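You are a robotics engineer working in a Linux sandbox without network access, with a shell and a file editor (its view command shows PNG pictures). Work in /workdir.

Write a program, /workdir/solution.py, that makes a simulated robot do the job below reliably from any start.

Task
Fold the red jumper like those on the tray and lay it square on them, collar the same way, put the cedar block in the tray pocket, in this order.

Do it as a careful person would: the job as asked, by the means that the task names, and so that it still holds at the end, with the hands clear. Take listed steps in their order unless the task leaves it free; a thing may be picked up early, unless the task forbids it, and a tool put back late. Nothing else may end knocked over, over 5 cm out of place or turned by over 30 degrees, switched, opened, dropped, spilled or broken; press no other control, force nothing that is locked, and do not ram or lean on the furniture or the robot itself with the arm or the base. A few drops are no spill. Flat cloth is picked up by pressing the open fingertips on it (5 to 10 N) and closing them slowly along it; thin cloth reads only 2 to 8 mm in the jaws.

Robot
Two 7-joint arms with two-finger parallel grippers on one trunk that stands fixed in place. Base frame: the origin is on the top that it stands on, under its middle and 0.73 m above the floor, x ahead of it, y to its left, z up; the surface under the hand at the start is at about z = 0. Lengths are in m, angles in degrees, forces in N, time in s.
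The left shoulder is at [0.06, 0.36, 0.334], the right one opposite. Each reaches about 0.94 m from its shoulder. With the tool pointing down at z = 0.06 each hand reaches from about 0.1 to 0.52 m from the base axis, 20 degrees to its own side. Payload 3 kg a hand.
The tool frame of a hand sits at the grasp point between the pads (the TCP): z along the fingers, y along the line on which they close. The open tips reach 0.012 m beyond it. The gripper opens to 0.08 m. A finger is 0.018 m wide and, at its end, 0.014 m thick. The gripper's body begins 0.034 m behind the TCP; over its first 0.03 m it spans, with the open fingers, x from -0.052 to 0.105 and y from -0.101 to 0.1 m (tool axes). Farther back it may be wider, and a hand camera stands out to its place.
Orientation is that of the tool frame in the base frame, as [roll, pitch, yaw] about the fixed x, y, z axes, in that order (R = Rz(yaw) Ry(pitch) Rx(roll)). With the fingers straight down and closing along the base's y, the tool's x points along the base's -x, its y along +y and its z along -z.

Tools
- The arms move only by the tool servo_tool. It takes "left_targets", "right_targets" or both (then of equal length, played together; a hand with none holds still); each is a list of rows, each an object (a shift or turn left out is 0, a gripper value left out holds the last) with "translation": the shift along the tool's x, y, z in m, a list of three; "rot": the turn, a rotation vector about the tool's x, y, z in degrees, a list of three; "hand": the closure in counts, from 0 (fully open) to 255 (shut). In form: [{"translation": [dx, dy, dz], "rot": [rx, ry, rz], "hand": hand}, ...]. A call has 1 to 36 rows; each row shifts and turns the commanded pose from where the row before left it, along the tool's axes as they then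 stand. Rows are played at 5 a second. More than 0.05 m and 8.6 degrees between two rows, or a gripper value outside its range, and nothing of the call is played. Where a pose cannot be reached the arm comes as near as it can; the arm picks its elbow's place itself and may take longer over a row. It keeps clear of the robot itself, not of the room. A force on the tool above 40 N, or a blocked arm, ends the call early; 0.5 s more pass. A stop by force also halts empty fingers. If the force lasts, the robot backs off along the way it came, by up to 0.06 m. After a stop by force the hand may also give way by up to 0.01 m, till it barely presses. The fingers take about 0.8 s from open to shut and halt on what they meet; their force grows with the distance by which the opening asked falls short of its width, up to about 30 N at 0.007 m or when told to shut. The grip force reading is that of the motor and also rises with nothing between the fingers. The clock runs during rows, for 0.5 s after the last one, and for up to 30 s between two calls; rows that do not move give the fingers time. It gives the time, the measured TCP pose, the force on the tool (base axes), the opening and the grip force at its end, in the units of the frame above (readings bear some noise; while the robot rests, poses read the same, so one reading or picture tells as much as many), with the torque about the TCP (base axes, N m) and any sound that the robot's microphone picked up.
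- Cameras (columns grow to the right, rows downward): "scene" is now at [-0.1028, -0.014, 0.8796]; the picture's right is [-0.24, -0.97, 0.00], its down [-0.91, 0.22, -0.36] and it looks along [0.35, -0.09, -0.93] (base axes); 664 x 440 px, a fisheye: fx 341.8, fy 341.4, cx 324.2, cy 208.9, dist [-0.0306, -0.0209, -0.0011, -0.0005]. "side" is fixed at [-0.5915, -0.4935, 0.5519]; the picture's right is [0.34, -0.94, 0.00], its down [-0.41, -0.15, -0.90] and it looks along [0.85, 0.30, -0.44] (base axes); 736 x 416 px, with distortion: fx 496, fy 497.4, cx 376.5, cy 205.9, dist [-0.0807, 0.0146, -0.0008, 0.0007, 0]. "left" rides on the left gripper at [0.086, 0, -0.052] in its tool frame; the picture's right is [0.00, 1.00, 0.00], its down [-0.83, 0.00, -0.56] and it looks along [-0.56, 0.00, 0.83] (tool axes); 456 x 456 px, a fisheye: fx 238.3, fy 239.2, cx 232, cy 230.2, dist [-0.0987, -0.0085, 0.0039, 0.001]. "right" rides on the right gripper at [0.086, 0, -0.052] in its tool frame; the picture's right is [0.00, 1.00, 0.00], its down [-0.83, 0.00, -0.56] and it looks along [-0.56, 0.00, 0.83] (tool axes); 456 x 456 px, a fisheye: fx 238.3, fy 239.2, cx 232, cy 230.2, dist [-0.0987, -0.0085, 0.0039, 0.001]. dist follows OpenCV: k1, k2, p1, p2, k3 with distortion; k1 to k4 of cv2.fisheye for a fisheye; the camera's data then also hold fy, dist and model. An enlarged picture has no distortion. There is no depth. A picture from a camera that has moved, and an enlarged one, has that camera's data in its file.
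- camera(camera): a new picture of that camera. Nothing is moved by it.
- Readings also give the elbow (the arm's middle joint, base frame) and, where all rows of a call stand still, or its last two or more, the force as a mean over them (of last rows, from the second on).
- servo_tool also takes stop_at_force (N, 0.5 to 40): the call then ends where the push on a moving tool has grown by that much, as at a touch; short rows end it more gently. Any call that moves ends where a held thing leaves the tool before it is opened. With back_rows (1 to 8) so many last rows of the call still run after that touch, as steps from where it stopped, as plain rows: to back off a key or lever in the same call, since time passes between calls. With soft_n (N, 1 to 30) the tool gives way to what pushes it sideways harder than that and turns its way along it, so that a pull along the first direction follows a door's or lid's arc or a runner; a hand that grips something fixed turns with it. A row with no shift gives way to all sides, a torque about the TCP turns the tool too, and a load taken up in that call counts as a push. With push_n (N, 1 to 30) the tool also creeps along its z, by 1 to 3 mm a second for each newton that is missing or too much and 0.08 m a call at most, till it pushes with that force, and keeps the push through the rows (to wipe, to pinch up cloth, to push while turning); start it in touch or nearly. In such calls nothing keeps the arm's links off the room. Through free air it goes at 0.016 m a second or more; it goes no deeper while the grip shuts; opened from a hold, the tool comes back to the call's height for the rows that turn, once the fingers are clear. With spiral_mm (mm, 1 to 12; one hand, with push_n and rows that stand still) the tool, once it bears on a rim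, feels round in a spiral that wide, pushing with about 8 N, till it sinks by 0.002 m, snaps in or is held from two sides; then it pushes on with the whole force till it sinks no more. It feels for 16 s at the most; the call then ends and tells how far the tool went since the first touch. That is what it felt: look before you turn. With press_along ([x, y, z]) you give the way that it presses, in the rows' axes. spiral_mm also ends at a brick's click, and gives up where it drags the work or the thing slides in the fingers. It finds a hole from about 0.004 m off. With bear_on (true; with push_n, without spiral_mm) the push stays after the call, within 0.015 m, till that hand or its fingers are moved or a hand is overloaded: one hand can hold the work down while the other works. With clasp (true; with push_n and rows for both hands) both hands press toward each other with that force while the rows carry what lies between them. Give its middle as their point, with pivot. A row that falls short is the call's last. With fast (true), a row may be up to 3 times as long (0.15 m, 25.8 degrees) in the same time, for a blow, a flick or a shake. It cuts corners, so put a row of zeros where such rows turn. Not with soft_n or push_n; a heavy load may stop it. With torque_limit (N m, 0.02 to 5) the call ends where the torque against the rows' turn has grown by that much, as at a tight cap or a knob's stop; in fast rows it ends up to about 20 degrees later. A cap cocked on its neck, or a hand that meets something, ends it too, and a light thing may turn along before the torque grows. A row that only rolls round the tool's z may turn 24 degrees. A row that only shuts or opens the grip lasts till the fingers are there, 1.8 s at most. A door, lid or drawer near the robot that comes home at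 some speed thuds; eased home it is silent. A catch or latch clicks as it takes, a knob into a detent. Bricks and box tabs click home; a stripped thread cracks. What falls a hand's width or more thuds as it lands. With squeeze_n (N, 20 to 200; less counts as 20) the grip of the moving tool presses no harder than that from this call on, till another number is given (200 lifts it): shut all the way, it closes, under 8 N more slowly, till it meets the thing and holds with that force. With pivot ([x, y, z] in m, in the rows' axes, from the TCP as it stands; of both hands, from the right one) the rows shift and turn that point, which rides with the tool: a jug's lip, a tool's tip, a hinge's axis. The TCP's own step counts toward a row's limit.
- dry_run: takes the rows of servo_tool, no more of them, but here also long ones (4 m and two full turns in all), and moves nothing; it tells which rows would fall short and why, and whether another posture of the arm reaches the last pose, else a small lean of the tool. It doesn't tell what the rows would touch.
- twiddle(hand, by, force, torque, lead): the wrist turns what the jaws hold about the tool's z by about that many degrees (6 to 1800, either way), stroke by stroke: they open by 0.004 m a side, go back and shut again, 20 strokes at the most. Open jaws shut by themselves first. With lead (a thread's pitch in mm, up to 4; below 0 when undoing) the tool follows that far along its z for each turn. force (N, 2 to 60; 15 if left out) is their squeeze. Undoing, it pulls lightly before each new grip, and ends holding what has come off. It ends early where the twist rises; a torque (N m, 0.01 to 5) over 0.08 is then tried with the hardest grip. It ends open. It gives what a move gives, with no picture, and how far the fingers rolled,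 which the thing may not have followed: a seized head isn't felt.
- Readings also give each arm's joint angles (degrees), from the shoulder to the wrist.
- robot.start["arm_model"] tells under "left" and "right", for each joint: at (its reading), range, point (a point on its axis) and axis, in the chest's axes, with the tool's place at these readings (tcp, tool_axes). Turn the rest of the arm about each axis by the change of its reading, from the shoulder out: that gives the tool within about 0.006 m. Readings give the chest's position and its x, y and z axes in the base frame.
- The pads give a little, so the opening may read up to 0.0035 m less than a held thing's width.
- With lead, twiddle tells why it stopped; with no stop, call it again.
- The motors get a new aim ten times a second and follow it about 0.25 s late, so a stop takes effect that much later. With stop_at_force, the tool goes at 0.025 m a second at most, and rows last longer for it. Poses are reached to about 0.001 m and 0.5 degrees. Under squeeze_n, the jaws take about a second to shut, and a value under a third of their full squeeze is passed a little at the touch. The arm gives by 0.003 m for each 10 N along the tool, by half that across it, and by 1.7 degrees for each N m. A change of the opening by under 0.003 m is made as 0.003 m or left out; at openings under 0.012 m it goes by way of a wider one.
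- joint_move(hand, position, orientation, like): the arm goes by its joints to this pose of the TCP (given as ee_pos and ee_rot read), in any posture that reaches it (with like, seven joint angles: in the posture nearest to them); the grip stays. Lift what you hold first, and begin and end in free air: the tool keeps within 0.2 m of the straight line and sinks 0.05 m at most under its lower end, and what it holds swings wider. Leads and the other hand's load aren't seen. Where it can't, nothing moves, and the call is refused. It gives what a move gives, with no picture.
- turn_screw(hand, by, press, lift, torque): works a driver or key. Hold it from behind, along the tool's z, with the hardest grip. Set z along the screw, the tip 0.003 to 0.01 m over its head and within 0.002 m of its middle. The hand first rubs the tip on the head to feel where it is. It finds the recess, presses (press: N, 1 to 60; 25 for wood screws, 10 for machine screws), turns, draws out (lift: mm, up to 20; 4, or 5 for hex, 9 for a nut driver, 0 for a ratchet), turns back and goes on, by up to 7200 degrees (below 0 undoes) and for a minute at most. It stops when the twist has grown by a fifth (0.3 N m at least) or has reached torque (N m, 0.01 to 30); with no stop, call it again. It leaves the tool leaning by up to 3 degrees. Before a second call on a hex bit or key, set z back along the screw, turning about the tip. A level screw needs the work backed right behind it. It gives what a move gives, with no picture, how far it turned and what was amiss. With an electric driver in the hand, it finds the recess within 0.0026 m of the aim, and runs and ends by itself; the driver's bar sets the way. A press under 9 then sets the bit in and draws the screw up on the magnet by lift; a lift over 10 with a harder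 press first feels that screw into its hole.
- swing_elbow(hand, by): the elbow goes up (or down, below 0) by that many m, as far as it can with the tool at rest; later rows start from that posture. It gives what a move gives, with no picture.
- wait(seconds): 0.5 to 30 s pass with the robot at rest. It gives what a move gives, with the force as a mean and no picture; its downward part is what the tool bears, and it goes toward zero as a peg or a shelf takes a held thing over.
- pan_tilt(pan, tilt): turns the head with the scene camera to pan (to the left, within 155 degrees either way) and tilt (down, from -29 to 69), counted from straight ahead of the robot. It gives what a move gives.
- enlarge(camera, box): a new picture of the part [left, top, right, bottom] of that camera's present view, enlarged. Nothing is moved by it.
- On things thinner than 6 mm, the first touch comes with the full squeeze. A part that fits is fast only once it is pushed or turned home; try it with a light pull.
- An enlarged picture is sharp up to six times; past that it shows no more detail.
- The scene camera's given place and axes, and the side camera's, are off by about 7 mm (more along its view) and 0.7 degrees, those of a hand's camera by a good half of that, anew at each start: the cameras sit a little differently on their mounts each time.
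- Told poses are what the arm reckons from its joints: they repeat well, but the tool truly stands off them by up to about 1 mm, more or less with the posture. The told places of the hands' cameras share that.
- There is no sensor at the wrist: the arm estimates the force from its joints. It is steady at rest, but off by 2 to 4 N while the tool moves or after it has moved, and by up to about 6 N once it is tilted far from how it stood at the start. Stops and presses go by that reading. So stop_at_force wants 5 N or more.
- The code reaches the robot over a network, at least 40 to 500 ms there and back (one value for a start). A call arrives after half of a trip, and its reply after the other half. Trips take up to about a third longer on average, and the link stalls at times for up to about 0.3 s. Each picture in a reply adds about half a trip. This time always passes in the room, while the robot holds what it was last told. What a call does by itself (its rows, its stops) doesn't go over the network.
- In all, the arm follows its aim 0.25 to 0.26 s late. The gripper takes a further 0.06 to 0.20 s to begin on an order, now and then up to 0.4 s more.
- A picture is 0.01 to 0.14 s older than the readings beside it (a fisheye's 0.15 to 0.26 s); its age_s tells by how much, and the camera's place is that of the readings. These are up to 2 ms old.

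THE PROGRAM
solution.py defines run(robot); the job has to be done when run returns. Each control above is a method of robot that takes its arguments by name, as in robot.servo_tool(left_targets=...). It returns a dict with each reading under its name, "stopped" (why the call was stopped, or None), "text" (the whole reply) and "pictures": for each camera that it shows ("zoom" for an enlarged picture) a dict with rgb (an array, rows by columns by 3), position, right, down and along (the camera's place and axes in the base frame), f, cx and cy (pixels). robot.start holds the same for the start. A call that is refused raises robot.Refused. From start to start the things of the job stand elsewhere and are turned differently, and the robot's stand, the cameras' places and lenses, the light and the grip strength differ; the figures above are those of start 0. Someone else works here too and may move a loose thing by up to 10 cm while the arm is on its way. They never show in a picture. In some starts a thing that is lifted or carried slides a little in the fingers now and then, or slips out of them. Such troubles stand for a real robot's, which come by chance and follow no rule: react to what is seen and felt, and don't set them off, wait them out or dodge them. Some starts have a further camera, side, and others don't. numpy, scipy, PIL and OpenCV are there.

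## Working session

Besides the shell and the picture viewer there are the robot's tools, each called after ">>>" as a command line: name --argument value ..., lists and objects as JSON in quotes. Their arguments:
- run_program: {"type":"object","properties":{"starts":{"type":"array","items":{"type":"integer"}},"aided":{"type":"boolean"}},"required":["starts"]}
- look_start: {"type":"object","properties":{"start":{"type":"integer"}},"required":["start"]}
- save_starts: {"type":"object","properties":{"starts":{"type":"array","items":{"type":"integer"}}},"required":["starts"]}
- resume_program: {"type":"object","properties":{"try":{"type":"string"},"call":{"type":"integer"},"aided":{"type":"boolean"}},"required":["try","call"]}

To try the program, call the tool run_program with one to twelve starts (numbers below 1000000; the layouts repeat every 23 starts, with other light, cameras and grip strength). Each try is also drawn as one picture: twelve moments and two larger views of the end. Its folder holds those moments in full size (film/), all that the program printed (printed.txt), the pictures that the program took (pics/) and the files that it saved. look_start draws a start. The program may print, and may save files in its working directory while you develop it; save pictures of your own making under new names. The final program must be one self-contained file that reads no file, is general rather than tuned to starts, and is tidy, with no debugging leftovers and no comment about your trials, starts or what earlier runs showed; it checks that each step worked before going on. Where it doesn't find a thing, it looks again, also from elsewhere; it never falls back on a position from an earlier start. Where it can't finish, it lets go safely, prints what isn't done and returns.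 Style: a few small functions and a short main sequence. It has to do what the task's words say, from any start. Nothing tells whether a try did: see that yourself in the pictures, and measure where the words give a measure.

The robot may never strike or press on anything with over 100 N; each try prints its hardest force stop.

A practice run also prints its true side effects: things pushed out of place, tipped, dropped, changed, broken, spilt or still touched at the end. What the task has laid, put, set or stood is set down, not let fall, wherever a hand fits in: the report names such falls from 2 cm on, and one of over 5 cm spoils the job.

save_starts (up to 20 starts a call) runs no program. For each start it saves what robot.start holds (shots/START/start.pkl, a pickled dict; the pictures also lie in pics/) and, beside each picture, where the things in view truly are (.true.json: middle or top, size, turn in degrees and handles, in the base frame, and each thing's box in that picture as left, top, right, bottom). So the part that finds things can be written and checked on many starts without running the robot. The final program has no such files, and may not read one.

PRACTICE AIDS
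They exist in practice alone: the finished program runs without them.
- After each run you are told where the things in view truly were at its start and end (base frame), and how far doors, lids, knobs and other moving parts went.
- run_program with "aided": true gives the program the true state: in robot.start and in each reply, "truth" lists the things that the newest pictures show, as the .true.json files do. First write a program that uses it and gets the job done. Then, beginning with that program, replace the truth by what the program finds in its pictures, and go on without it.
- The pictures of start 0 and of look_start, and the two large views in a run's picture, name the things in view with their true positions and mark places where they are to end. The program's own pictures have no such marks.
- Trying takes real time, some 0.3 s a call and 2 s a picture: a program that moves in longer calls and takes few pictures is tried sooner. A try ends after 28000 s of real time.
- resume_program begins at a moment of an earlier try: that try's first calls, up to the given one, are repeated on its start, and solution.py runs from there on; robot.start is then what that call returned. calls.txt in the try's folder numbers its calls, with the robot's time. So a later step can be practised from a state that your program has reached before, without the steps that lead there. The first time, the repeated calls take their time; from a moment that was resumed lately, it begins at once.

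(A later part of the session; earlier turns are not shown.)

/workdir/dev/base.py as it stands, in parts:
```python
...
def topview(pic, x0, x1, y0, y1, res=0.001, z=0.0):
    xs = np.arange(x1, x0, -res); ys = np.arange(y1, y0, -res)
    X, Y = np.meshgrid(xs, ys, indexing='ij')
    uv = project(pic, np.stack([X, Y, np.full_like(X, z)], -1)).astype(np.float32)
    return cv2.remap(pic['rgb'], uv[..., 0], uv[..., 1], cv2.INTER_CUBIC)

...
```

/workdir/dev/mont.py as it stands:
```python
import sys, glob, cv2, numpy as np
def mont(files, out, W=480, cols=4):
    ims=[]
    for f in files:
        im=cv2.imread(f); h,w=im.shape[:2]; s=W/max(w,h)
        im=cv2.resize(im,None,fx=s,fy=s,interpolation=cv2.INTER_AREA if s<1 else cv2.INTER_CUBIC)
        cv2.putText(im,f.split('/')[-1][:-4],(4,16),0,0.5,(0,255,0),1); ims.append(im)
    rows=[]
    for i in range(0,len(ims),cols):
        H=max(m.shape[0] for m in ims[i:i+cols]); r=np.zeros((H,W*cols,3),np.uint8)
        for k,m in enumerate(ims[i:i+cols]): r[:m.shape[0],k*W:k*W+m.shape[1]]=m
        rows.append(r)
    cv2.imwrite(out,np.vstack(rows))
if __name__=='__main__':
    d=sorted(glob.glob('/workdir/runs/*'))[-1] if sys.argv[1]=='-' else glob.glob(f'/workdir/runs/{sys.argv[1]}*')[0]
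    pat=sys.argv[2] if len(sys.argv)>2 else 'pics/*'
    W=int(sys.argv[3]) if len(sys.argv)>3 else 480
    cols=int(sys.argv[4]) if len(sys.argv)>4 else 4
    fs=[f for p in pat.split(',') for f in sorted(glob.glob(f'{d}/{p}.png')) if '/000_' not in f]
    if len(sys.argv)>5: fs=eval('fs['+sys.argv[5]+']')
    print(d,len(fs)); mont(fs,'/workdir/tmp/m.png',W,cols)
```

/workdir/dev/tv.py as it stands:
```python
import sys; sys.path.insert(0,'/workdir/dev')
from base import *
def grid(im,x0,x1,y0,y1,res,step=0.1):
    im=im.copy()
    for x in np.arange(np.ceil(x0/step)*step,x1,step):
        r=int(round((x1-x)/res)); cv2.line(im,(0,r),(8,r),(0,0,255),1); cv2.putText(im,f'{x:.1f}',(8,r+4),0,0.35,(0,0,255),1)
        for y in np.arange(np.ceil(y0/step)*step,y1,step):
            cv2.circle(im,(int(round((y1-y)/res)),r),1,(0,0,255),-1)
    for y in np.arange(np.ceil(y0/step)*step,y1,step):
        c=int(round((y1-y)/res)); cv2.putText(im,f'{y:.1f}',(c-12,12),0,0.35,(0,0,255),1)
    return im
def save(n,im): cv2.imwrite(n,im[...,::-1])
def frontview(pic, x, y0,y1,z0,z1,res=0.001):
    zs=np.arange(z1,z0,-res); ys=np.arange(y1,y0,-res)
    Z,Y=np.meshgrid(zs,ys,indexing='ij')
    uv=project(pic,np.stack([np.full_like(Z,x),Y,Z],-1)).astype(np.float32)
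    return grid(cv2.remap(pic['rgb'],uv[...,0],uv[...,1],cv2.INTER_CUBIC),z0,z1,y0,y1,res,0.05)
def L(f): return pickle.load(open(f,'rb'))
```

```bash
cd /workdir; cat > dev/core.py <<'EOF'
import time, pickle, os
import numpy as np
import cv2
from scipy.spatial.transform import Rotation as Rot

HANDS = ("left", "right")
SIDE = {"left": 1, "right": -1}
DOWN = np.diag([-1.0, 1.0, -1.0])
CAMERA_AT = np.array([0.086, 0.0, -0.052])
CAMERA_ALONG = np.array([-0.564, 0.0, 0.826])


def unit(v):
    return np.asarray(v, float) / (np.linalg.norm(v) + 1e-12)

def heading(v):
    return np.degrees(np.arctan2(v[1], v[0]))

def toward(angle):
    return np.array([np.cos(np.radians(angle)), np.sin(np.radians(angle))])

def across(v):
    return np.array([-v[1], v[0]])

def wrap(angle):
    return (angle + 180) % 360 - 180

def pose(xy, z, yaw, lean=(0, 0)):
    """x, y, z, the yaw that the hand's camera faces, and the lean of the tips in x and y."""
    return np.array([xy[0], xy[1], z, yaw, lean[0], lean[1]], float)

def rotation(p):
    lean = Rot.from_rotvec([p[5], -p[4], 0], degrees=True)
    return (lean * Rot.from_euler("z", p[3], degrees=True)).as_matrix() @ DOWN

def project(pic, P):
    P = np.asarray(P, float) - pic['position']
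    x, y, z = P @ pic['right'], P @ pic['down'], P @ pic['along']
    k = pic.get('dist')
    if pic.get('model') == 'fisheye':
        r = np.hypot(x, y) + 1e-12
        t = np.arctan2(r, z)
        s = t * (1 + k[0]*t**2 + k[1]*t**4 + k[2]*t**6 + k[3]*t**8) / r
        u, v = x*s, y*s
        u = np.where(t > 1.3, 1e3, u)
    else:
        u, v = x/z, y/z
        if k is not None and len(k) >= 4:
            r2 = u*u + v*v
            s = 1 + k[0]*r2 + k[1]*r2*r2
            u, v = u*s + 2*k[2]*u*v + k[3]*(r2+2*u*u), v*s + k[2]*(r2+2*v*v) + 2*k[3]*u*v
        u = np.where(z < 0.01, 1e3, u)
    return np.stack([pic['cx'] + pic['f']*u, pic['cy'] + pic.get('fy', pic['f'])*v], -1)


class Arms:
    def __init__(self, robot):
        self.robot, self.now, self.n = robot, robot.start, 0
        self.aim = {h: pose(self.at(h), self.at(h)[2], 0) for h in HANDS}
        self.base = {h: np.array(robot.start["arm_model"][h]["point"][0][:2]) for h in HANDS}

    def call(self, name, **kw):
        t = time.time()
        r = getattr(self.robot, name)(**kw)
        if 'left_ee_pos' in r: self.now = r
        self.n += 1
        extra = [l for l in r['text'].split('\n') if l.split(':')[0] not in self.robot.start and 'joints allow' not in l and 'mean force' not in l] if name not in ('camera', 'enlarge') else ''
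        self.log(f"[{self.n}] {name} real {time.time()-t:.0f} sim {r.get('time')} {str(r.get('stopped') or '')[:70]} {str(extra or '')[:200]}")
        return r

    def log(self, *a):
        with open('log.txt', 'a') as f: print(*a, file=f)

    def show(self, h):
        r = self.now
        err = np.linalg.norm(self.at(h) - self.aim[h][:3])
        self.log('   ', h, r[h+'_ee_pos'], 'aim', self.aim[h][3:].round(), f'err {err:.3f}', 'F', r[h+'_force'], 'w', r[h+'_gripper_width'], 'q', np.round(r[h+'_joint angles']).astype(int).tolist())

    def truth(self, name='red jumper'):
        for x in self.now.get('truth') or []:
            if x['name'] == name: return x

    def tr(self):
        t = self.truth()
        if t: self.log('    T', {k: t[k] for k in ('own_corners', 'neck', 'lies_open', 'top_z')})

    def snap(self, cam, tag, box=None):
        if box is None: p = self.call('camera', camera=cam)['pictures'][cam]
        else: p = self.call('enlarge', camera=cam, box=[int(v) for v in box])['pictures']['zoom']
        pickle.dump(p, open(f'{self.n:03d}_{tag}.pkl', 'wb'))
        return p

    def at(self, hand):
        return np.array(self.now[hand + "_ee_pos"])

    def yaw_for(self, hand, xy, yaw, either=False):
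        """The yaw (or, with either, its opposite too) in the wrist's range at that place."""
        out = heading(np.asarray(xy)[:2] - self.base[hand])
        middle = out - 45 * SIDE[hand]
        if either:
            middle = np.clip(self.aim[hand][3], middle - 55, middle + 55)
            return middle + (yaw - middle + 90) % 180 - 90
        return middle + wrap(yaw - middle)

    def view(self, hand, xy, height, yaw, slant=0):
        yaw = self.yaw_for(hand, xy, yaw)
        p = pose(xy, 0, yaw, (slant - 34) * toward(yaw))
        R = rotation(p)
        along = R @ CAMERA_ALONG
        p[:3] += along * height / along[2] - R @ CAMERA_AT
        return p

    def move(self, ways, speed=0.23, grips=None, rest=0, ease=True, **options):
        """Take the hands through their way points together."""
        ways = {h: np.vstack([self.aim[h], w]) for h, w in ways.items()}
        for h, w in ways.items():
            w[0, :3] = self.at(h)
        turn = 20 if options.get("fast") else 7.0
        cost = np.max([np.maximum(np.linalg.norm(np.diff(w[:, :3], axis=0), axis=1) * 5 / speed,
                                  np.linalg.norm(np.diff(w[:, 3:], axis=0), axis=1) / turn) for w in ways.values()], 0)
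        marks = np.r_[0, np.cumsum(np.maximum(np.ceil(cost), 1))]
        steps = np.arange(1, marks[-1] + 1)
        if ease and marks[-1] > 2:
            steps = np.r_[0.4, steps[:-1], marks[-1] - 0.4, marks[-1]]
        steps = np.r_[steps, [marks[-1]] * rest]
        rows = {}
        for h, w in ways.items():
            here, R = self.at(h), Rot.from_euler("xyz", self.now[h + "_ee_rot"], degrees=True).as_matrix()
            rows[h] = []
            for p in np.array([np.interp(steps, marks, c) for c in w.T]).T:
                Q = rotation(p)
                rows[h].append({"translation": (R.T @ (p[:3] - here)).tolist(),
                                "rot": Rot.from_matrix(R.T @ Q).as_rotvec(degrees=True).tolist()})
                here, R = p[:3], Q
            if grips and h in grips:
                rows[h][0]["hand"] = int(grips[h])
            self.aim[h] = w[-1]
        for a in range(0, len(steps), 36):
            r = self.call("servo_tool", **{h + "_targets": v[a:a + 36] for h, v in rows.items()}, **options)
            if r["stopped"]: break
        for h in rows: self.show(h)
        return r

    def fingers(self, hands, values, **options):
        r = self.call("servo_tool", **{h + "_targets": [{"hand": int(v)} for v in values] for h in hands}, **options)
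        for h in hands: self.show(h)
        return r

def counts(width):
    return int(round(255 * (1 - width / 0.08)))
EOF
cat > dev/e4.py <<'EOF'
def pinch(b, spots, width=0.06, via=0.08):
    """spots: hand -> pose on the table"""
    up = np.array([0,0,1.,0,0,0])
    b.move({h: [p + up*via, p + up*0.024] for h, p in spots.items()}, grips={h: counts(width) for h in spots})
    c = counts(width)
    b.fingers(list(spots), [c, c+1, c+2] + list(np.linspace(c+30, 255, 5)), push_n=6)

def run(robot):
    b = Arms(robot)
    start = int(os.getcwd().split('start')[-1])
    t = b.truth(); c = np.array(t['centre'])
    sg = int(np.sign(c[1])); near, far = ('left','right') if sg>0 else ('right','left')
    up = np.array([0,0,1.,0,0,0])
    X = 0.33 if sg > 0 else 0.42
    b.move({near: [b.view(near, c, 0.36, heading(c[:2]-b.base[near]))], far: [b.view(far, [0.27, 0.02*sg], 0.42, 90*sg)]})
    b.snap(near, 'heap'); b.snap(far, 'tray')
    g = np.array(t['own_corners'][1]); d = unit((c-g)[:2]); g = g[:2] + d*0.015
    pinch(b, {near: pose(g, 0, b.yaw_for(near, g, heading(d), True))}, via=0.1)
    y = b.aim[near][3]
    y2 = b.yaw_for(near, [X, sg*0.5], 90*sg, True)
    b.move({near: [pose(g, 0.3, y), pose([X, sg*0.52], 0.70, y2), pose([X, sg*0.36], 0.70, y2)]}, speed=0.2); b.tr()
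    b.snap(far, 'hang')
    b.move({near: [pose([X, sg*0.34], 0.62, y2), pose([X, sg*0.46], 0.52, y2), pose([X, sg*0.64], 0.46, y2)],
            far: [b.view(far, [X, sg*0.33], 0.22, 90*sg, 25)]*3}, speed=0.18); b.tr()
    b.snap(far, 'cuff')
    g = np.array(b.truth()['own_corners'][0])[:2]; d = unit(b.at(near)[:2]-g); g = g + 0.02*d
    pinch(b, {far: pose(g, 0, b.yaw_for(far, g, heading(d)))}, width=0.078, via=0.06)
    b.snap(far, 'cuffheld')
    yf = b.aim[far][3]
    X0 = 0.5 if sg > 0 else 0.53
    X1 = 0.21 if sg > 0 else 0.3
    b.move({far: [pose([X, sg*0.2], 0.2, yf), pose([X0, sg*0.06], 0.36, sg*90, [0, sg*30])], near: [pose([X, sg*0.68], 0.48, y2), pose([X0, sg*0.70], 0.36, y2, [0, -sg*15])]}); b.tr()
    b.call('pan_tilt', pan=sg*25, tilt=55); b.snap('scene', 'T'); b.snap('side', 'T'); b.snap(far, 'T')
    b.move({far: [pose([X1+0.2, sg*0.06], 0.26, sg*90, [0, sg*30]), pose([X1+0.03, sg*0.06], 0.09, sg*90, [0, sg*15]), pose([X1, sg*0.13], 0.035, sg*90)],
            near: [pose([X1+0.2, sg*0.70], 0.26, y2, [0, -sg*15]), pose([X1+0.03, sg*0.70], 0.09, y2), pose([X1, sg*0.70], 0.03, y2)]}, speed=0.15); b.tr()
    b.fingers(HANDS, [100])
    b.move({far: [b.aim[far]+up*0.1, b.view(far, [X1+0.08, sg*0.3], 0.4, 90*sg, 30)], near: [b.aim[near]+up*0.1, b.view(near, [X1+0.08, sg*0.45], 0.45, -90*sg if 0 else 0, 0)]}, grips={h: 0 for h in HANDS}); b.tr()
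    b.snap(near, 'laid'); b.snap(far, 'laid'); b.snap('side', 'laid')
    b.call('wait', seconds=2); b.call('wait', seconds=2)
EOF
cat dev/core.py dev/e4.py > solution.py
```

```text
(no output)
```

>>> run_program --starts '[0,1,2,3,4,5,6,12]' --aided true

```text
start 0: the program ran to its end; ended at 49 s after 25 calls; force stops 0; side effects: none; picture: runs/006_start0/film.png
truly, at the start (base frame, m): red jumper middle [0.144, -0.689, 0.023], its own corners (two of the hem, then the upper outer ends) [[0.121, -0.622, 0.003], [0.22, -0.787, 0.003], [0.138, -0.76, 0.035], [0.118, -0.665, 0.001]], the middle of its top edge [0.207, -0.698, 0.004], 19% lying open; cedar block middle [0.006, -0.122, 0.011], turned 39.0 degrees; tray pocket top [0.372, -0.019, 0.006], turned -111.0 degrees; knitwear tray middle [0.259, 0.025, 0.015], turned -111.0 degrees
truly, at the end (base frame, m): red jumper middle [0.355, -0.431, 0.008], its own corners (two of the hem, then the upper outer ends) [[0.295, -0.119, 0.039], [0.329, -0.721, 0.002], [0.404, -0.595, 0.003], [0.418, -0.277, 0.001]], the middle of its top edge [0.452, -0.438, 0.006], 58% lying open; cedar block middle [0.006, -0.122, 0.011], turned 39.0 degrees; tray pocket top [0.373, -0.021, 0.006], turned -112.0 degrees; knitwear tray middle [0.26, 0.024, 0.015], turned -112.0 degrees; folded grey jumper middle [0.204, 0.04, 0.044], turned -110.0 degrees; folded cream jumper middle [0.208, 0.044, 0.019], turned -113.0 degrees

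start 1: the program ran to its end; ended at 64 s after 25 calls; force stops 0; side effects: none; picture: runs/006_start1/film.png
truly, at the start (base frame, m): red jumper middle [0.163, -0.692, 0.023], its own corners (two of the hem, then the upper outer ends) [[0.114, -0.642, 0.003], [0.275, -0.747, 0.003], [0.189, -0.759, 0.035], [0.13, -0.682, 0.001]], the middle of its top edge [0.224, -0.673, 0.004], 19% lying open; cedar block middle [0.013, -0.156, 0.011], turned 9.0 degrees; tray pocket top [0.369, 0.094, 0.006], turned -90.0 degrees
truly, at the end (base frame, m): red jumper middle [0.358, -0.431, 0.008], its own corners (two of the hem, then the upper outer ends) [[0.29, -0.115, 0.018], [0.323, -0.719, 0.002], [0.41, -0.593, 0.003], [0.427, -0.278, 0.001]], the middle of its top edge [0.46, -0.442, 0.006], 58% lying open; cedar block middle [0.013, -0.156, 0.011], turned 9.0 degrees; tray pocket top [0.369, 0.094, 0.006], turned -90.0 degrees; folded grey jumper middle [0.19, 0.09, 0.044], turned -89.0 degrees; knitwear tray middle [0.248, 0.095, 0.015], turned -90.0 degrees; folded cream jumper middle [0.196, 0.098, 0.019], turned -92.0 degrees

start 2: the program ran to its end; ended at 57 s after 25 calls; force stops 0; side effects: none; picture: runs/006_start2/film.png
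truly, at the start (base frame, m): red jumper middle [0.268, 0.689, 0.023], its own corners (two of the hem, then the upper outer ends) [[0.296, 0.624, 0.003], [0.183, 0.78, 0.003], [0.268, 0.76, 0.035], [0.296, 0.668, 0.001]], the middle of its top edge [0.204, 0.692, 0.004], 18% lying open; cedar block middle [0.408, 0.178, 0.011], turned -119.0 degrees; tray pocket top [0.141, -0.059, 0.006], turned 96.0 degrees; folded grey jumper middle [0.319, -0.034, 0.044], turned 98.0 degrees; folded cream jumper middle [0.317, -0.048, 0.019], turned 95.0 degrees
truly, at the end (base frame, m): red jumper middle [0.258, 0.416, 0.01], its own corners (two of the hem, then the upper outer ends) [[0.211, 0.103, 0.004], [0.208, 0.721, 0.006], [0.322, 0.591, 0.005], [0.333, 0.274, 0.003]], the middle of its top edge [0.366, 0.435, 0.002], 49% lying open; cedar block middle [0.408, 0.178, 0.011], turned -119.0 degrees; tray pocket top [0.141, -0.059, 0.006], turned 96.0 degrees; folded grey jumper middle [0.319, -0.034, 0.044], turned 98.0 degrees; folded cream jumper middle [0.317, -0.048, 0.019], turned 95.0 degrees; knitwear tray middle [0.262, -0.046, 0.015], turned 96.0 degrees

start 3: the program ran to its end; ended at 48 s after 25 calls; force stops 1, the hardest at 40 N; side effects: none; picture: runs/006_start3/film.png
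truly, at the start (base frame, m): red jumper middle [0.287, 0.67, 0.023], its own corners (two of the hem, then the upper outer ends) [[0.311, 0.604, 0.003], [0.208, 0.766, 0.003], [0.291, 0.741, 0.035], [0.313, 0.647, 0.001]], the middle of its top edge [0.224, 0.677, 0.004], 19% lying open; cedar block middle [0.371, 0.134, 0.011], turned 21.0 degrees; tray pocket top [0.12, -0.032, 0.006], turned 83.0 degrees; folded grey jumper middle [0.299, -0.048, 0.044], turned 84.0 degrees; folded cream jumper middle [0.291, -0.055, 0.019], turned 82.0 degrees; knitwear tray middle [0.241, -0.047, 0.015], turned 83.0 degrees
truly, at the end (base frame, m): red jumper middle [0.355, 0.631, 0.014], its own corners (two of the hem, then the upper outer ends) [[0.276, 0.386, 0.006], [0.191, 0.718, 0.009], [0.375, 0.698, 0.039], [0.337, 0.661, 0.003]], the middle of its top edge [0.481, 0.707, -0.024], 33% lying open; cedar block middle [0.371, 0.134, 0.011], turned 21.0 degrees; tray pocket top [0.12, -0.032, 0.006], turned 83.0 degrees; folded grey jumper middle [0.299, -0.048, 0.044], turned 84.0 degrees; folded cream jumper middle [0.291, -0.055, 0.019], turned 82.0 degrees; knitwear tray middle [0.241, -0.047, 0.015], turned 83.0 degrees

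start 4: the program ran to its end; ended at 59 s after 25 calls; force stops 0; side effects: none; picture: runs/006_start4/film.png
truly, at the start (base frame, m): red jumper middle [0.197, -0.608, 0.023], its own corners (two of the hem, then the upper outer ends) [[0.158, -0.55, 0.003], [0.297, -0.683, 0.003], [0.21, -0.679, 0.035], [0.167, -0.592, 0.001]], the middle of its top edge [0.26, -0.601, 0.004], 19% lying open; cedar block middle [0.0, -0.117, 0.011], turned -96.0 degrees; tray pocket top [0.391, 0.06, 0.006], turned -89.0 degrees; knitwear tray middle [0.27, 0.057, 0.015], turned -89.0 degrees
truly, at the end (base frame, m): red jumper middle [0.361, -0.433, 0.007], its own corners (two of the hem, then the upper outer ends) [[0.282, -0.121, 0.012], [0.324, -0.723, 0.002], [0.407, -0.602, 0.006], [0.435, -0.282, 0.001]], the middle of its top edge [0.468, -0.446, 0.006], 59% lying open; cedar block middle [0.0, -0.117, 0.011], turned -96.0 degrees; tray pocket top [0.391, 0.06, 0.006], turned -89.0 degrees; folded grey jumper middle [0.212, 0.05, 0.044], turned -87.0 degrees; knitwear tray middle [0.27, 0.057, 0.015], turned -89.0 degrees; folded cream jumper middle [0.217, 0.058, 0.019], turned -90.0 degrees

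start 5: the program ran to its end; ended at 48 s after 25 calls; force stops 0; side effects: none; picture: runs/006_start5/film.png
truly, at the start (base frame, m): red jumper middle [0.126, -0.657, 0.023], its own corners (two of the hem, then the upper outer ends) [[0.093, -0.595, 0.003], [0.217, -0.742, 0.003], [0.131, -0.729, 0.035], [0.097, -0.638, 0.001]], the middle of its top edge [0.189, -0.656, 0.004], 19% lying open; cedar block middle [0.004, -0.183, 0.011], turned 82.0 degrees; tray pocket top [0.383, -0.03, 0.006], turned -93.0 degrees; knitwear tray middle [0.262, -0.023, 0.015], turned -93.0 degrees; folded grey jumper middle [0.204, -0.025, 0.044], turned -92.0 degrees; folded cream jumper middle [0.213, -0.017, 0.019], turned -95.0 degrees
truly, at the end (base frame, m): red jumper middle [0.46, -0.628, 0.019], its own corners (two of the hem, then the upper outer ends) [[0.437, -0.36, 0.008], [0.329, -0.726, 0.002], [0.446, -0.657, 0.022], [0.47, -0.644, 0.001]], the middle of its top edge [0.529, -0.731, 0.018], 29% lying open; cedar block middle [0.004, -0.183, 0.011], turned 82.0 degrees; tray pocket top [0.386, -0.029, 0.006], turned -93.0 degrees; knitwear tray middle [0.264, -0.023, 0.015], turned -93.0 degrees; folded grey jumper middle [0.189, -0.012, 0.044], turned -106.0 degrees; folded cream jumper middle [0.211, -0.016, 0.019], turned -97.0 degrees

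start 6: the program ran to its end; ended at 60 s after 25 calls; force stops 0; side effects: none; picture: runs/006_start6/film.png
truly, at the start (base frame, m): red jumper middle [0.278, 0.681, 0.023], its own corners (two of the hem, then the upper outer ends) [[0.302, 0.615, 0.003], [0.199, 0.777, 0.003], [0.282, 0.752, 0.035], [0.304, 0.658, 0.001]], the middle of its top edge [0.215, 0.688, 0.004], 19% lying open; cedar block middle [0.404, 0.185, 0.011], turned 87.0 degrees; tray pocket top [0.151, -0.033, 0.006], turned 86.0 degrees; folded grey jumper middle [0.33, -0.039, 0.044], turned 88.0 degrees; folded cream jumper middle [0.321, -0.046, 0.019], turned 85.0 degrees; knitwear tray middle [0.272, -0.041, 0.015], turned 86.0 degrees
truly, at the end (base frame, m): red jumper middle [0.268, 0.425, 0.008], its own corners (two of the hem, then the upper outer ends) [[0.216, 0.088, 0.004], [0.203, 0.715, 0.007], [0.301, 0.587, 0.002], [0.31, 0.274, 0.002]], the middle of its top edge [0.348, 0.432, 0.002], 59% lying open; cedar block middle [0.404, 0.185, 0.011], turned 87.0 degrees; tray pocket top [0.151, -0.033, 0.006], turned 86.0 degrees; folded grey jumper middle [0.33, -0.039, 0.044], turned 88.0 degrees; folded cream jumper middle [0.321, -0.046, 0.019], turned 85.0 degrees; knitwear tray middle [0.272, -0.041, 0.015], turned 86.0 degrees

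start 12: the program crashed; ended at 11 s after 6 calls; force stops 0; side effects: none; picture: runs/006_start12/film.png
truly, at the start (base frame, m): red jumper middle [0.232, 0.577, 0.023], its own corners (two of the hem, then the upper outer ends) [[0.287, 0.534, 0.003], [0.114, 0.618, 0.003], [0.198, 0.64, 0.035], [0.266, 0.572, 0.001]], the middle of its top edge [0.174, 0.551, 0.004], 19% lying open; cedar block middle [0.37, 0.164, 0.011], turned 79.0 degrees; tray pocket top [0.134, -0.065, 0.006], turned 85.0 degrees; folded grey jumper middle [0.313, -0.076, 0.044], turned 86.0 degrees; folded cream jumper middle [0.304, -0.083, 0.019], turned 83.0 degrees; knitwear tray middle [0.255, -0.076, 0.015], turned 85.0 degrees
truly, at the end (base frame, m): red jumper middle [0.232, 0.577, 0.023], its own corners (two of the hem, then the upper outer ends) [[0.287, 0.534, 0.003], [0.114, 0.618, 0.003], [0.198, 0.64, 0.035], [0.266, 0.572, 0.001]], the middle of its top edge [0.174, 0.551, 0.004], 19% lying open; cedar block middle [0.37, 0.164, 0.011], turned 79.0 degrees; tray pocket top [0.134, -0.065, 0.006], turned 85.0 degrees; folded grey jumper middle [0.313, -0.076, 0.044], turned 86.0 degrees; folded cream jumper middle [0.304, -0.083, 0.019], turned 83.0 degrees; knitwear tray middle [0.255, -0.076, 0.015], turned 85.0 degrees
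Traceback (most recent call last):
  File "solution.py", line 171, in run
    b.move({near: [pose(g, 0.3, y), pose([X, sg*0.52], 0.70, y2), pose([X, sg*0.36], 0.70, y2)]}, speed=0.2); b.tr()
    ~~~~~~^^^^^^^^^^^^^^^^^^^^^^^^^^^^^^^^^^^^^^^^^^^^^^^^^^^^^^^^^^^^^^^^^^^^^^^^^^^^^^^^^^^^^^^^^^^^^^^^^^
  File "solution.py", line 139, in move
    r = self.call("servo_tool", **{h + "_targets": v[a:a + 36] for h, v in rows.items()}, **options)
  File "solution.py", line 64, in call
    r = getattr(self.robot, name)(**kw)
Refused: row 1 steps farther than a row can; nothing moved
```

```bash
cd /workdir; cut -c1-210 runs/006_start0/log.txt; cut -c1-330 runs/006_start12/log.txt;  grep -B2 -A3 'stop\|short' runs/006_start3/log.txt runs/006_start5/log.txt -h| cut -c1-300
python3 -c "
import sys,glob; sys.path.insert(0,'dev')
from mont import mont
fs=[]
for s in (0,1,2,3,5,6):
    f=sorted(glob.glob(f'runs/006_start{s}/pics/*.png'))[4:]
    fs+=[f[3],f[4],f[5],f[7],f[8],f[9]]
mont(fs,'tmp/m.png',330,6)
"
```

```text
[1] servo_tool real 3 sim 4.0 stopped in row 16 (right hand): the arm was blocked (hand on something ['the right wrist leant on something, up to 26 N', 'stops so far: 1', 'stopped in row 16 (right hand): the ar
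    right [0.1568, -0.7246, 0.2696] aim [-76.  -8.  33.] err 0.004 F [0.0, -0.5, -1.9] w 0.08 q [-57, -4, -18, 131, -1, 87, 0]
    left [0.273, -0.0603, 0.3296] aim [-90.  -0.  34.] err 0.003 F [0.6, 0.2, -1.2] w 0.08 q [49, 7, 20, 109, -14, 96, -17]
[2] camera real 1 sim None  
[3] camera real 1 sim None  
[4] servo_tool real 7 sim 6.7  ['the right wrist leant on something, up to 11 N', 'stops so far: 1']
    right [0.211, -0.7751, 0.0242] aim [-52.   0.   0.] err 0.000 F [-0.4, -0.7, -0.9] w 0.06 q [-58, 24, -9, 145, 16, 12, -30]
[5] servo_tool real 48 sim 10.1  ['stops so far: 1']
    right [0.2106, -0.7757, 0.0188] aim [-52.   0.   0.] err 0.005 F [-1.2, -2.3, 5.7] w 0.0045 q [-59, 24, -8, 145, 17, 11, -30]
[6] servo_tool real 91 sim 16.3  ['stops so far: 1']
    right [0.4204, -0.3606, 0.6988] aim [-90.   0.   0.] err 0.001 F [-0.7, -0.8, -2.1] w 0.0043 q [-43, -25, 26, 83, 12, 118, 76]
    T {'own_corners': [[0.454, -0.245, 0.058], [0.424, -0.38, 0.687], [0.383, -0.296, 0.531], [0.439, -0.369, 0.259]], 'neck': [0.373, -0.367, 0.389], 'lies_open': 0.11, 'top_z': 0.703}
[7] camera real 3 sim None  
[8] servo_tool real 63 sim 21.5  ['stops so far: 1']
    right [0.4188, -0.6391, 0.4586] aim [-90.   0.   0.] err 0.002 F [-0.9, -0.7, -1.0] w 0.0043 q [-50, -19, 11, 120, 4, 79, 49]
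    left [0.4211, -0.3015, 0.1535] aim [-90.  -0.   9.] err 0.002 F [0.1, 1.0, -0.1] w 0.08 q [53, 58, 17, 56, -19, 77, -20]
    T {'own_corners': [[0.435, -0.323, 0.004], [0.421, -0.658, 0.447], [0.393, -0.596, 0.288], [0.463, -0.601, 0.022]], 'neck': [0.408, -0.669, 0.146], 'lies_open': 0.2, 'top_z': 0.462}
[9] camera real 3 sim None  
[10] servo_tool real 17 sim 23.4  ['stops so far: 1']
    left [0.4339, -0.3428, 0.0249] aim [-93.   0.   0.] err 0.001 F [0.3, 0.3, -1.3] w 0.08 q [56, 79, 17, 37, -18, 66, -26]
[11] servo_tool real 48 sim 28.1  ['stops so far: 1']
    left [0.4346, -0.3446, 0.0144] aim [-93.   0.   0.] err 0.010 F [-0.7, 1.9, 6.2] w 0.0045 q [56, 82, 17, 33, -18, 66, -27]
[12] camera real 2 sim None  
[13] servo_tool real 35 sim 31.6  ['stops so far: 1']
    left [0.5294, -0.0607, 0.357] aim [-90.   0. -30.] err 0.003 F [1.2, 0.1, -0.4] w 0.0045 q [8, 6, 30, 115, 29, 45, -70]
    right [0.531, -0.6995, 0.36] aim [-90.   0.  15.] err 0.001 F [0.3, 0.2, -1.5] w 0.0043 q [-48, 10, 10, 100, 10, 79, 48]
    T {'own_corners': [[0.529, -0.05, 0.348], [0.534, -0.715, 0.344], [0.527, -0.594, 0.212], [0.547, -0.274, 0.199]], 'neck': [0.544, -0.438, 0.158], 'lies_open': 0.17, 'top_z': 0.369}
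[14] pan_tilt real 10 sim 32.8  ['stops so far: 1']
[15] camera real 2 sim None  
[16] camera real 2 sim None  
[17] camera real 2 sim None  
[18] servo_tool real 52 sim 37.5  ['stops so far: 1']
    left [0.3017, -0.1313, 0.0421] aim [-90.   0.   0.] err 0.007 F [1.6, 3.2, 12.3] w 0.0045 q [63, 30, 1, 127, -2, 23, -24]
    right [0.2998, -0.6993, 0.0301] aim [-90.   0.   0.] err 0.001 F [-0.4, -0.3, -0.3] w 0.0043 q [-57, 20, 2, 151, -4, 9, 38]
    T {'own_corners': [[0.301, -0.117, 0.039], [0.302, -0.718, 0.018], [0.404, -0.595, 0.003], [0.418, -0.277, 0.001]], 'neck': [0.452, -0.438, 0.006], 'lies_open': 0.57, 'top_z': 0.052}
[19] servo_tool real 24 sim 39.4  ['stops so far: 1']
    left [0.3019, -0.1316, 0.0423] aim [-90.   0.   0.] err 0.008 F [-0.9, 0.5, -0.1] w 0.049 q [63, 30, 1, 127, -2, 23, -24]
    right [0.3, -0.6991, 0.0302] aim [-90.   0.   0.] err 0.001 F [-0.6, -0.3, -0.6] w 0.0488 q [-57, 20, 1, 151, -4, 10, 38]
[20] servo_tool real 14 sim 43.7  ['stops so far: 1']
    left [0.3813, -0.1476, 0.3339] aim [-90.  -0.   4.] err 0.008 F [-0.8, -0.4, -1.3] w 0.08 q [55, 11, 3, 103, -2, 70, -31]
    right [0.4191, -0.4507, 0.3593] aim [ -0. -34.   0.] err 0.001 F [0.7, -1.0, 0.5] w 0.0798 q [-32, -11, 20, 124, -4, 99, -13]
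    T {'own_corners': [[0.295, -0.119, 0.039], [0.329, -0.721, 0.002], [0.404, -0.595, 0.003], [0.418, -0.277, 0.001]], 'neck': [0.452, -0.438, 0.006], 'lies_open': 0.58, 'top_z': 0.052}
[21] camera real 1 sim None  
[22] camera real 1 sim None  
[23] camera real 1 sim None  
[24] wait real 2 sim 46.6  ['stops so far: 1']
[25] wait real 3 sim 49.1  ['stops so far: 1']
[1] servo_tool real 5 sim 3.9  
    left [0.257, 0.6077, 0.2688] aim [ 52. -21. -27.] err 0.001 F [-0.4, 0.2, -0.4] w 0.0802 q [-36, -14, -15, 142, -2, 86, 3]
    right [0.27, 0.0602, 0.3286] aim [ 90.  -0. -34.] err 0.000 F [0.5, -1.2, -0.7] w 0.0802 q [48, 7, 22, 109, -14, 97, -17]
[2] camera real 1 sim None  
[3] camera real 1 sim None  
[4] servo_tool real 5 sim 7.8  ["left hand out of reach, approached as far as the arm can: row 12 (row 12: the arm would meet the robot's body; short by 0.007 m and 2.0 degrees)"]
    left [0.1421, 0.6129, 0.1201] aim [-19.   0.   0.] err 0.097 F [-0.8, -1.1, 1.3] w 0.06 q [-24, -32, -65, 174, -55, 39, -47]
[5] servo_tool real 4 sim 10.3  
    left [0.1422, 0.6128, 0.1144] aim [-19.   0.   0.] err 0.091 F [-0.9, 0.1, 1.3] w 0.0 q [-23, -30, -66, 174, -55, 37, -46]
[10] servo_tool real 14 sim 24.2  
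    right [0.3104, 0.3954, 0.0244] aim [85.  0.  0.] err 0.001 F [-1.4, -0.3, -0.4] w 0.08 q [65, 78, 18, 39, -19, 65, -9]
[11] servo_tool real 21 sim 26.9 stopped in row 7 (right hand): the force on the tool passed its limit  ['stops so far: 1, the hardest at 40 N', 'stopped in row 7 (right hand): the force on the tool passed its limit at 40 N (the readings are from after the stop); the commanded pose is now the measur
    right [0.3112, 0.3953, 0.012] aim [85.  0.  0.] err 0.012 F [-0.9, 0.7, -0.8] w 0.0141 q [65, 81, 17, 35, -19, 66, -10]
[12] camera real 2 sim None  
[13] servo_tool real 30 sim 30.4  ['stops so far: 1, the hardest at 40 N']
    right [0.5005, 0.0592, 0.3589] aim [90.  0. 30.] err 0.001 F [-0.5, -1.0, -0.5] w 0.0171 q [14, 1, 25, 120, 33, 44, -72]
    left [0.4999, 0.6998, 0.3595] aim [ 90.   0. -15.] err 0.001 F [-2.0, -1.1, 0.3] w 0.0043 q [-31, 6, -11, 105, 13, 79, 44]
    T {'own_corners': [[0.277, 0.386, 0.006], [0.501, 0.713, 0.344], [0.538, 0.649, 0.192], [0.339, 0.66, 0.006]], 'neck': [0.486, 0.703, 0.045], 'lies_open': 0.24, 'top_z': 0.364}
[14] pan_tilt real 11 sim 31.6  ['stops so far: 1, the hardest at 40 N']
[15] camera real 3 sim None  
[16] camera real 3 sim None  
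[17] camera real 3 sim None  
[18] servo_tool real 46 sim 36.6  ['stops so far: 1, the hardest at 40 N']
    right [0.2101, 0.131, 0.036] aim [90.  0.  0.] err 0.001 F [-0.8, 1.1, -0.9] w 0.0171 q [76, 27, -3, 133, 4, 20, -20]
    left [0.2101, 0.7006, 0.0298] aim [90.  0.  0.] err 0.001 F [-0.7, -0.6, 1.8] w 0.0043 q [-53, 17, -8, 158, 23, 6, 7]
    T {'own_corners': [[0.276, 0.386, 0.006], [0.211, 0.717, 0.018], [0.373, 0.694, 0.042], [0.337, 0.661, 0.003]], 'neck': [0.482, 0.707, -0.023], 'lies_open': 0.32, 'top_z': 0.054}
[19] servo_tool real 11 sim 37.8  ['stops so far: 1, the hardest at 40 N']
    left [0.2101, 0.7005, 0.0299] aim [90.  0.  0.] err 0.001 F [-0.8, -0.6, 1.7] w 0.0484 q [-53, 17, -8, 158, 23, 6, 7]
    right [0.21, 0.131, 0.0359] aim [90.  0.  0.] err 0.001 F [-0.8, 1.0, -1.1] w 0.049 q [76, 27, -3, 133, 4, 20, -20]
[20] servo_tool real 16 sim 42.2  ['stops so far: 1, the hardest at 40 N']
    right [0.2898, 0.1472, 0.3418] aim [90.  0. -4.] err 0.001 F [-0.7, 0.4, -1.0] w 0.08 q [70, 3, -4, 112, -1, 68, -24]
    left [0.3288, 0.4509, 0.3599] aim [  0. -34.  -0.] err 0.002 F [-0.6, -1.0, 0.8] w 0.08 q [-13, -26, 0, 139, -7, 100, -12]
    T {'own_corners': [[0.276, 0.386, 0.006], [0.191, 0.718, 0.009], [0.375, 0.698, 0.039], [0.337, 0.661, 0.003]], 'neck': [0.481, 0.707, -0.024], 'lies_open': 0.33, 'top_z': 0.051}
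--
[22] camera real 1 sim None  
[23] camera real 2 sim None  
[24] wait real 3 sim 45.2  ['stops so far: 1, the hardest at 40 N']
[25] wait real 3 sim 47.8  ['stops so far: 1, the hardest at 40 N']
--
    T {'own_corners': [[0.432, -0.343, 0.007], [0.422, -0.659, 0.447], [0.394, -0.595, 0.29], [0.466, -0.608, 0.021]], 'neck': [0.404, -0.669, 0.148], 'lies_open': 0.19, 'top_z': 0.463}
[9] camera real 3 sim None  
[10] servo_tool real 15 sim 24.0  ['left hand out of reach, approached as far as the arm can: row 4 (row 4: the arm is stretched; short by 0.021 m and 2.0 degrees)']
    left [0.4289, -0.351, 0.0766] aim [-92.   0.   0.] err 0.054 F [0.6, 0.4, 0.2] w 0.08 q [59, 79, 14, 28, -16, 75, -26]
[11] servo_tool real 20 sim 26.4  
    left [0.429, -0.3497, 0.0672] aim [-92.   0.   0.] err 0.045 F [1.4, 0.0, 0.3] w 0.0 q [58, 78, 14, 31, -16, 73, -26]
```

View /workdir/tmp/m.png

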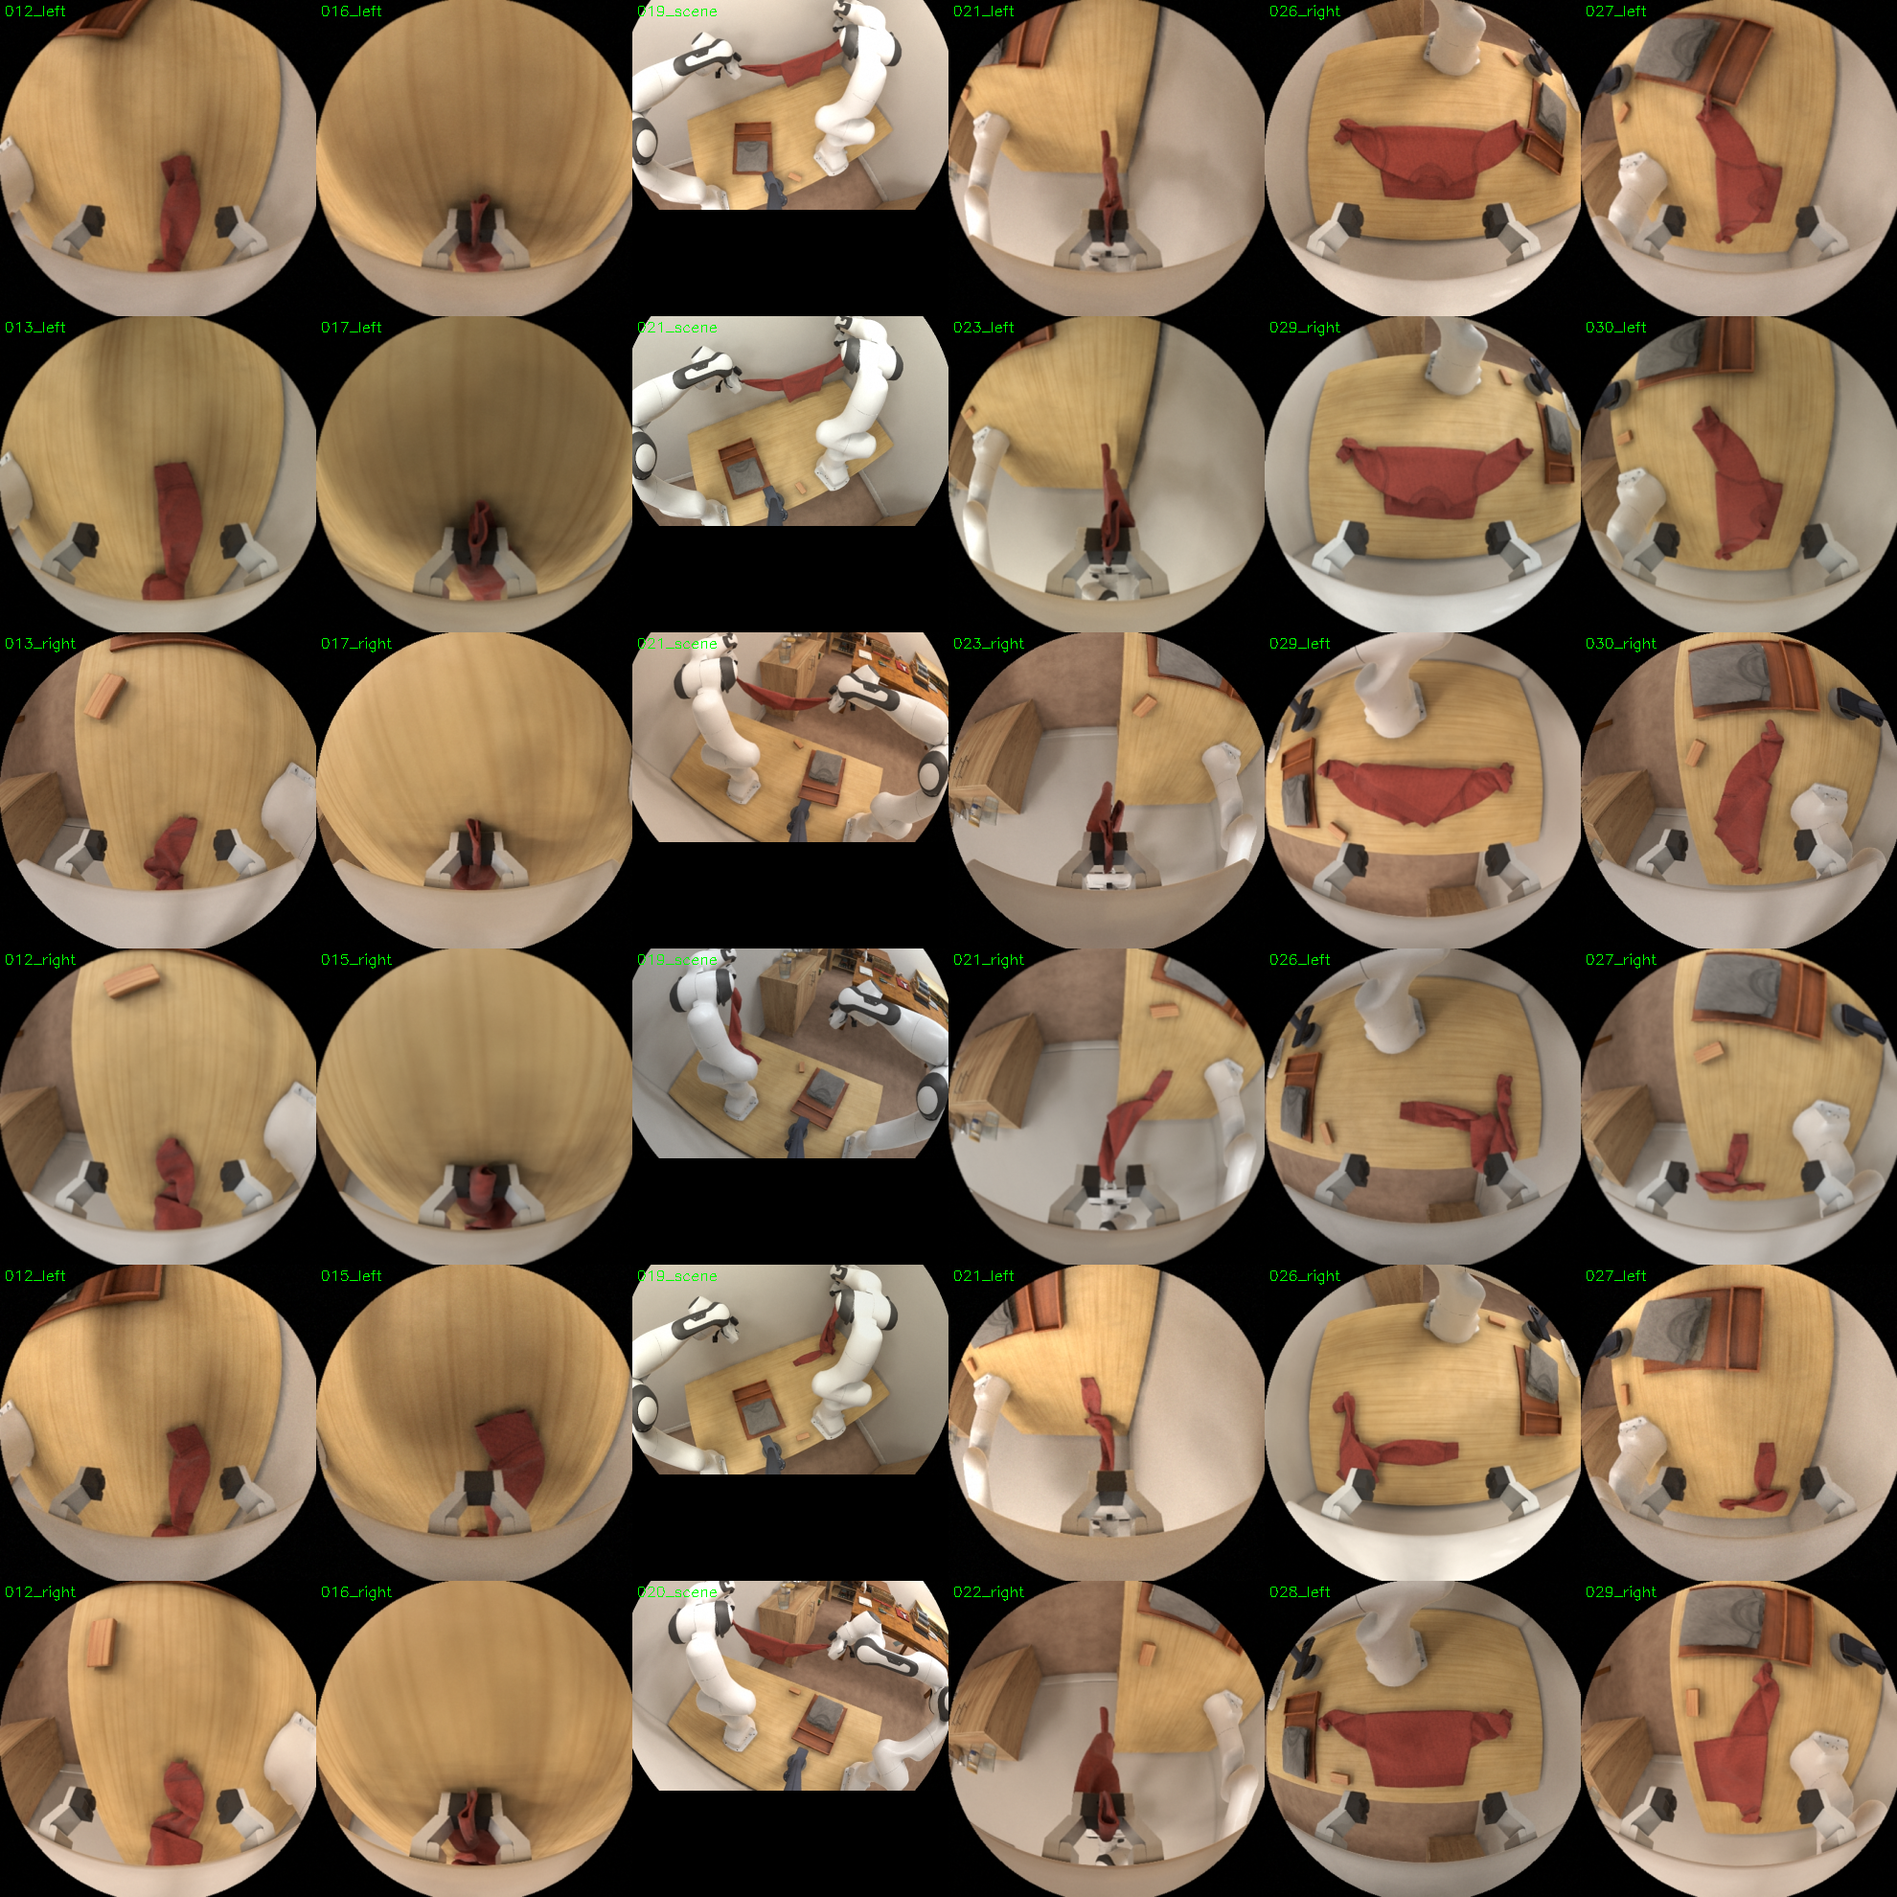

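```bash
cd /workdir; python3 -c "
import sys,glob; sys.path.insert(0,'dev')
from tv import *
a=[]
for s in (0,1,4,2,6,5):
    f=sorted(glob.glob(f'runs/006_start{s}/*_laid.pkl'))[0]
    box=(0.1,0.6,-0.85,-0.05) if s in (0,1,4,5) else (0.05,0.55,0.05,0.85)
    a.append(grid(topview(L(f),*box,res=0.001,z=0.005)[:500,:800],*box,0.001))
save('tmp/t.png',np.vstack([np.hstack(a[i:i+2]) for i in (0,2,4)]))
"; grep -h 'servo' runs/006_start5/log.txt | cut -c1-250; grep -A3 '^\[18' runs/006_start5/log.txt; grep -A3 '^\[13' runs/006_start2/log.txt
```

```text
[1] servo_tool real 4 sim 3.8  
[4] servo_tool real 8 sim 7.0  
[5] servo_tool real 47 sim 10.5  
[6] servo_tool real 89 sim 16.7  
[8] servo_tool real 61 sim 22.1  
[10] servo_tool real 15 sim 24.0  ['left hand out of reach, approached as far as the arm can: row 4 (row 4: the arm is stretched; short by 0.021 m and 2.0 degrees)']
[11] servo_tool real 20 sim 26.4  
[13] servo_tool real 31 sim 29.9  
[18] servo_tool real 49 sim 36.2  
[19] servo_tool real 19 sim 37.9  
[20] servo_tool real 19 sim 42.4  
[18] servo_tool real 49 sim 36.2  
    left [0.3009, -0.1292, 0.0339] aim [-90.   0.   0.] err 0.002 F [1.5, -0.9, -0.6] w 0.0 q [70, 31, -5, 126, 7, 23, -31]
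    right [0.2989, -0.7008, 0.0306] aim [-90.   0.   0.] err 0.001 F [1.5, -0.1, 2.1] w 0.0046 q [-53, 20, -1, 151, 2, 9, 34]
    T {'own_corners': [[0.437, -0.36, 0.008], [0.301, -0.719, 0.018], [0.445, -0.658, 0.021], [0.47, -0.644, 0.001]], 'neck': [0.528, -0.731, 0.018], 'lies_open': 0.28, 'top_z': 0.068}
[13] servo_tool real 41 sim 37.9  
    right [0.5018, 0.0618, 0.3571] aim [90.  0. 30.] err 0.004 F [0.5, 0.6, -1.7] w 0.0039 q [-30, 5, 70, 119, 27, 43, -68]
    left [0.5003, 0.6989, 0.3605] aim [ 90.   0. -15.] err 0.001 F [0.8, -0.9, 0.1] w 0.0046 q [-25, 6, -17, 105, 13, 79, 44]
    T {'own_corners': [[0.501, 0.054, 0.343], [0.502, 0.709, 0.341], [0.512, 0.592, 0.202], [0.499, 0.27, 0.187]], 'neck': [0.499, 0.435, 0.149], 'lies_open': 0.19, 'top_z': 0.373}
```

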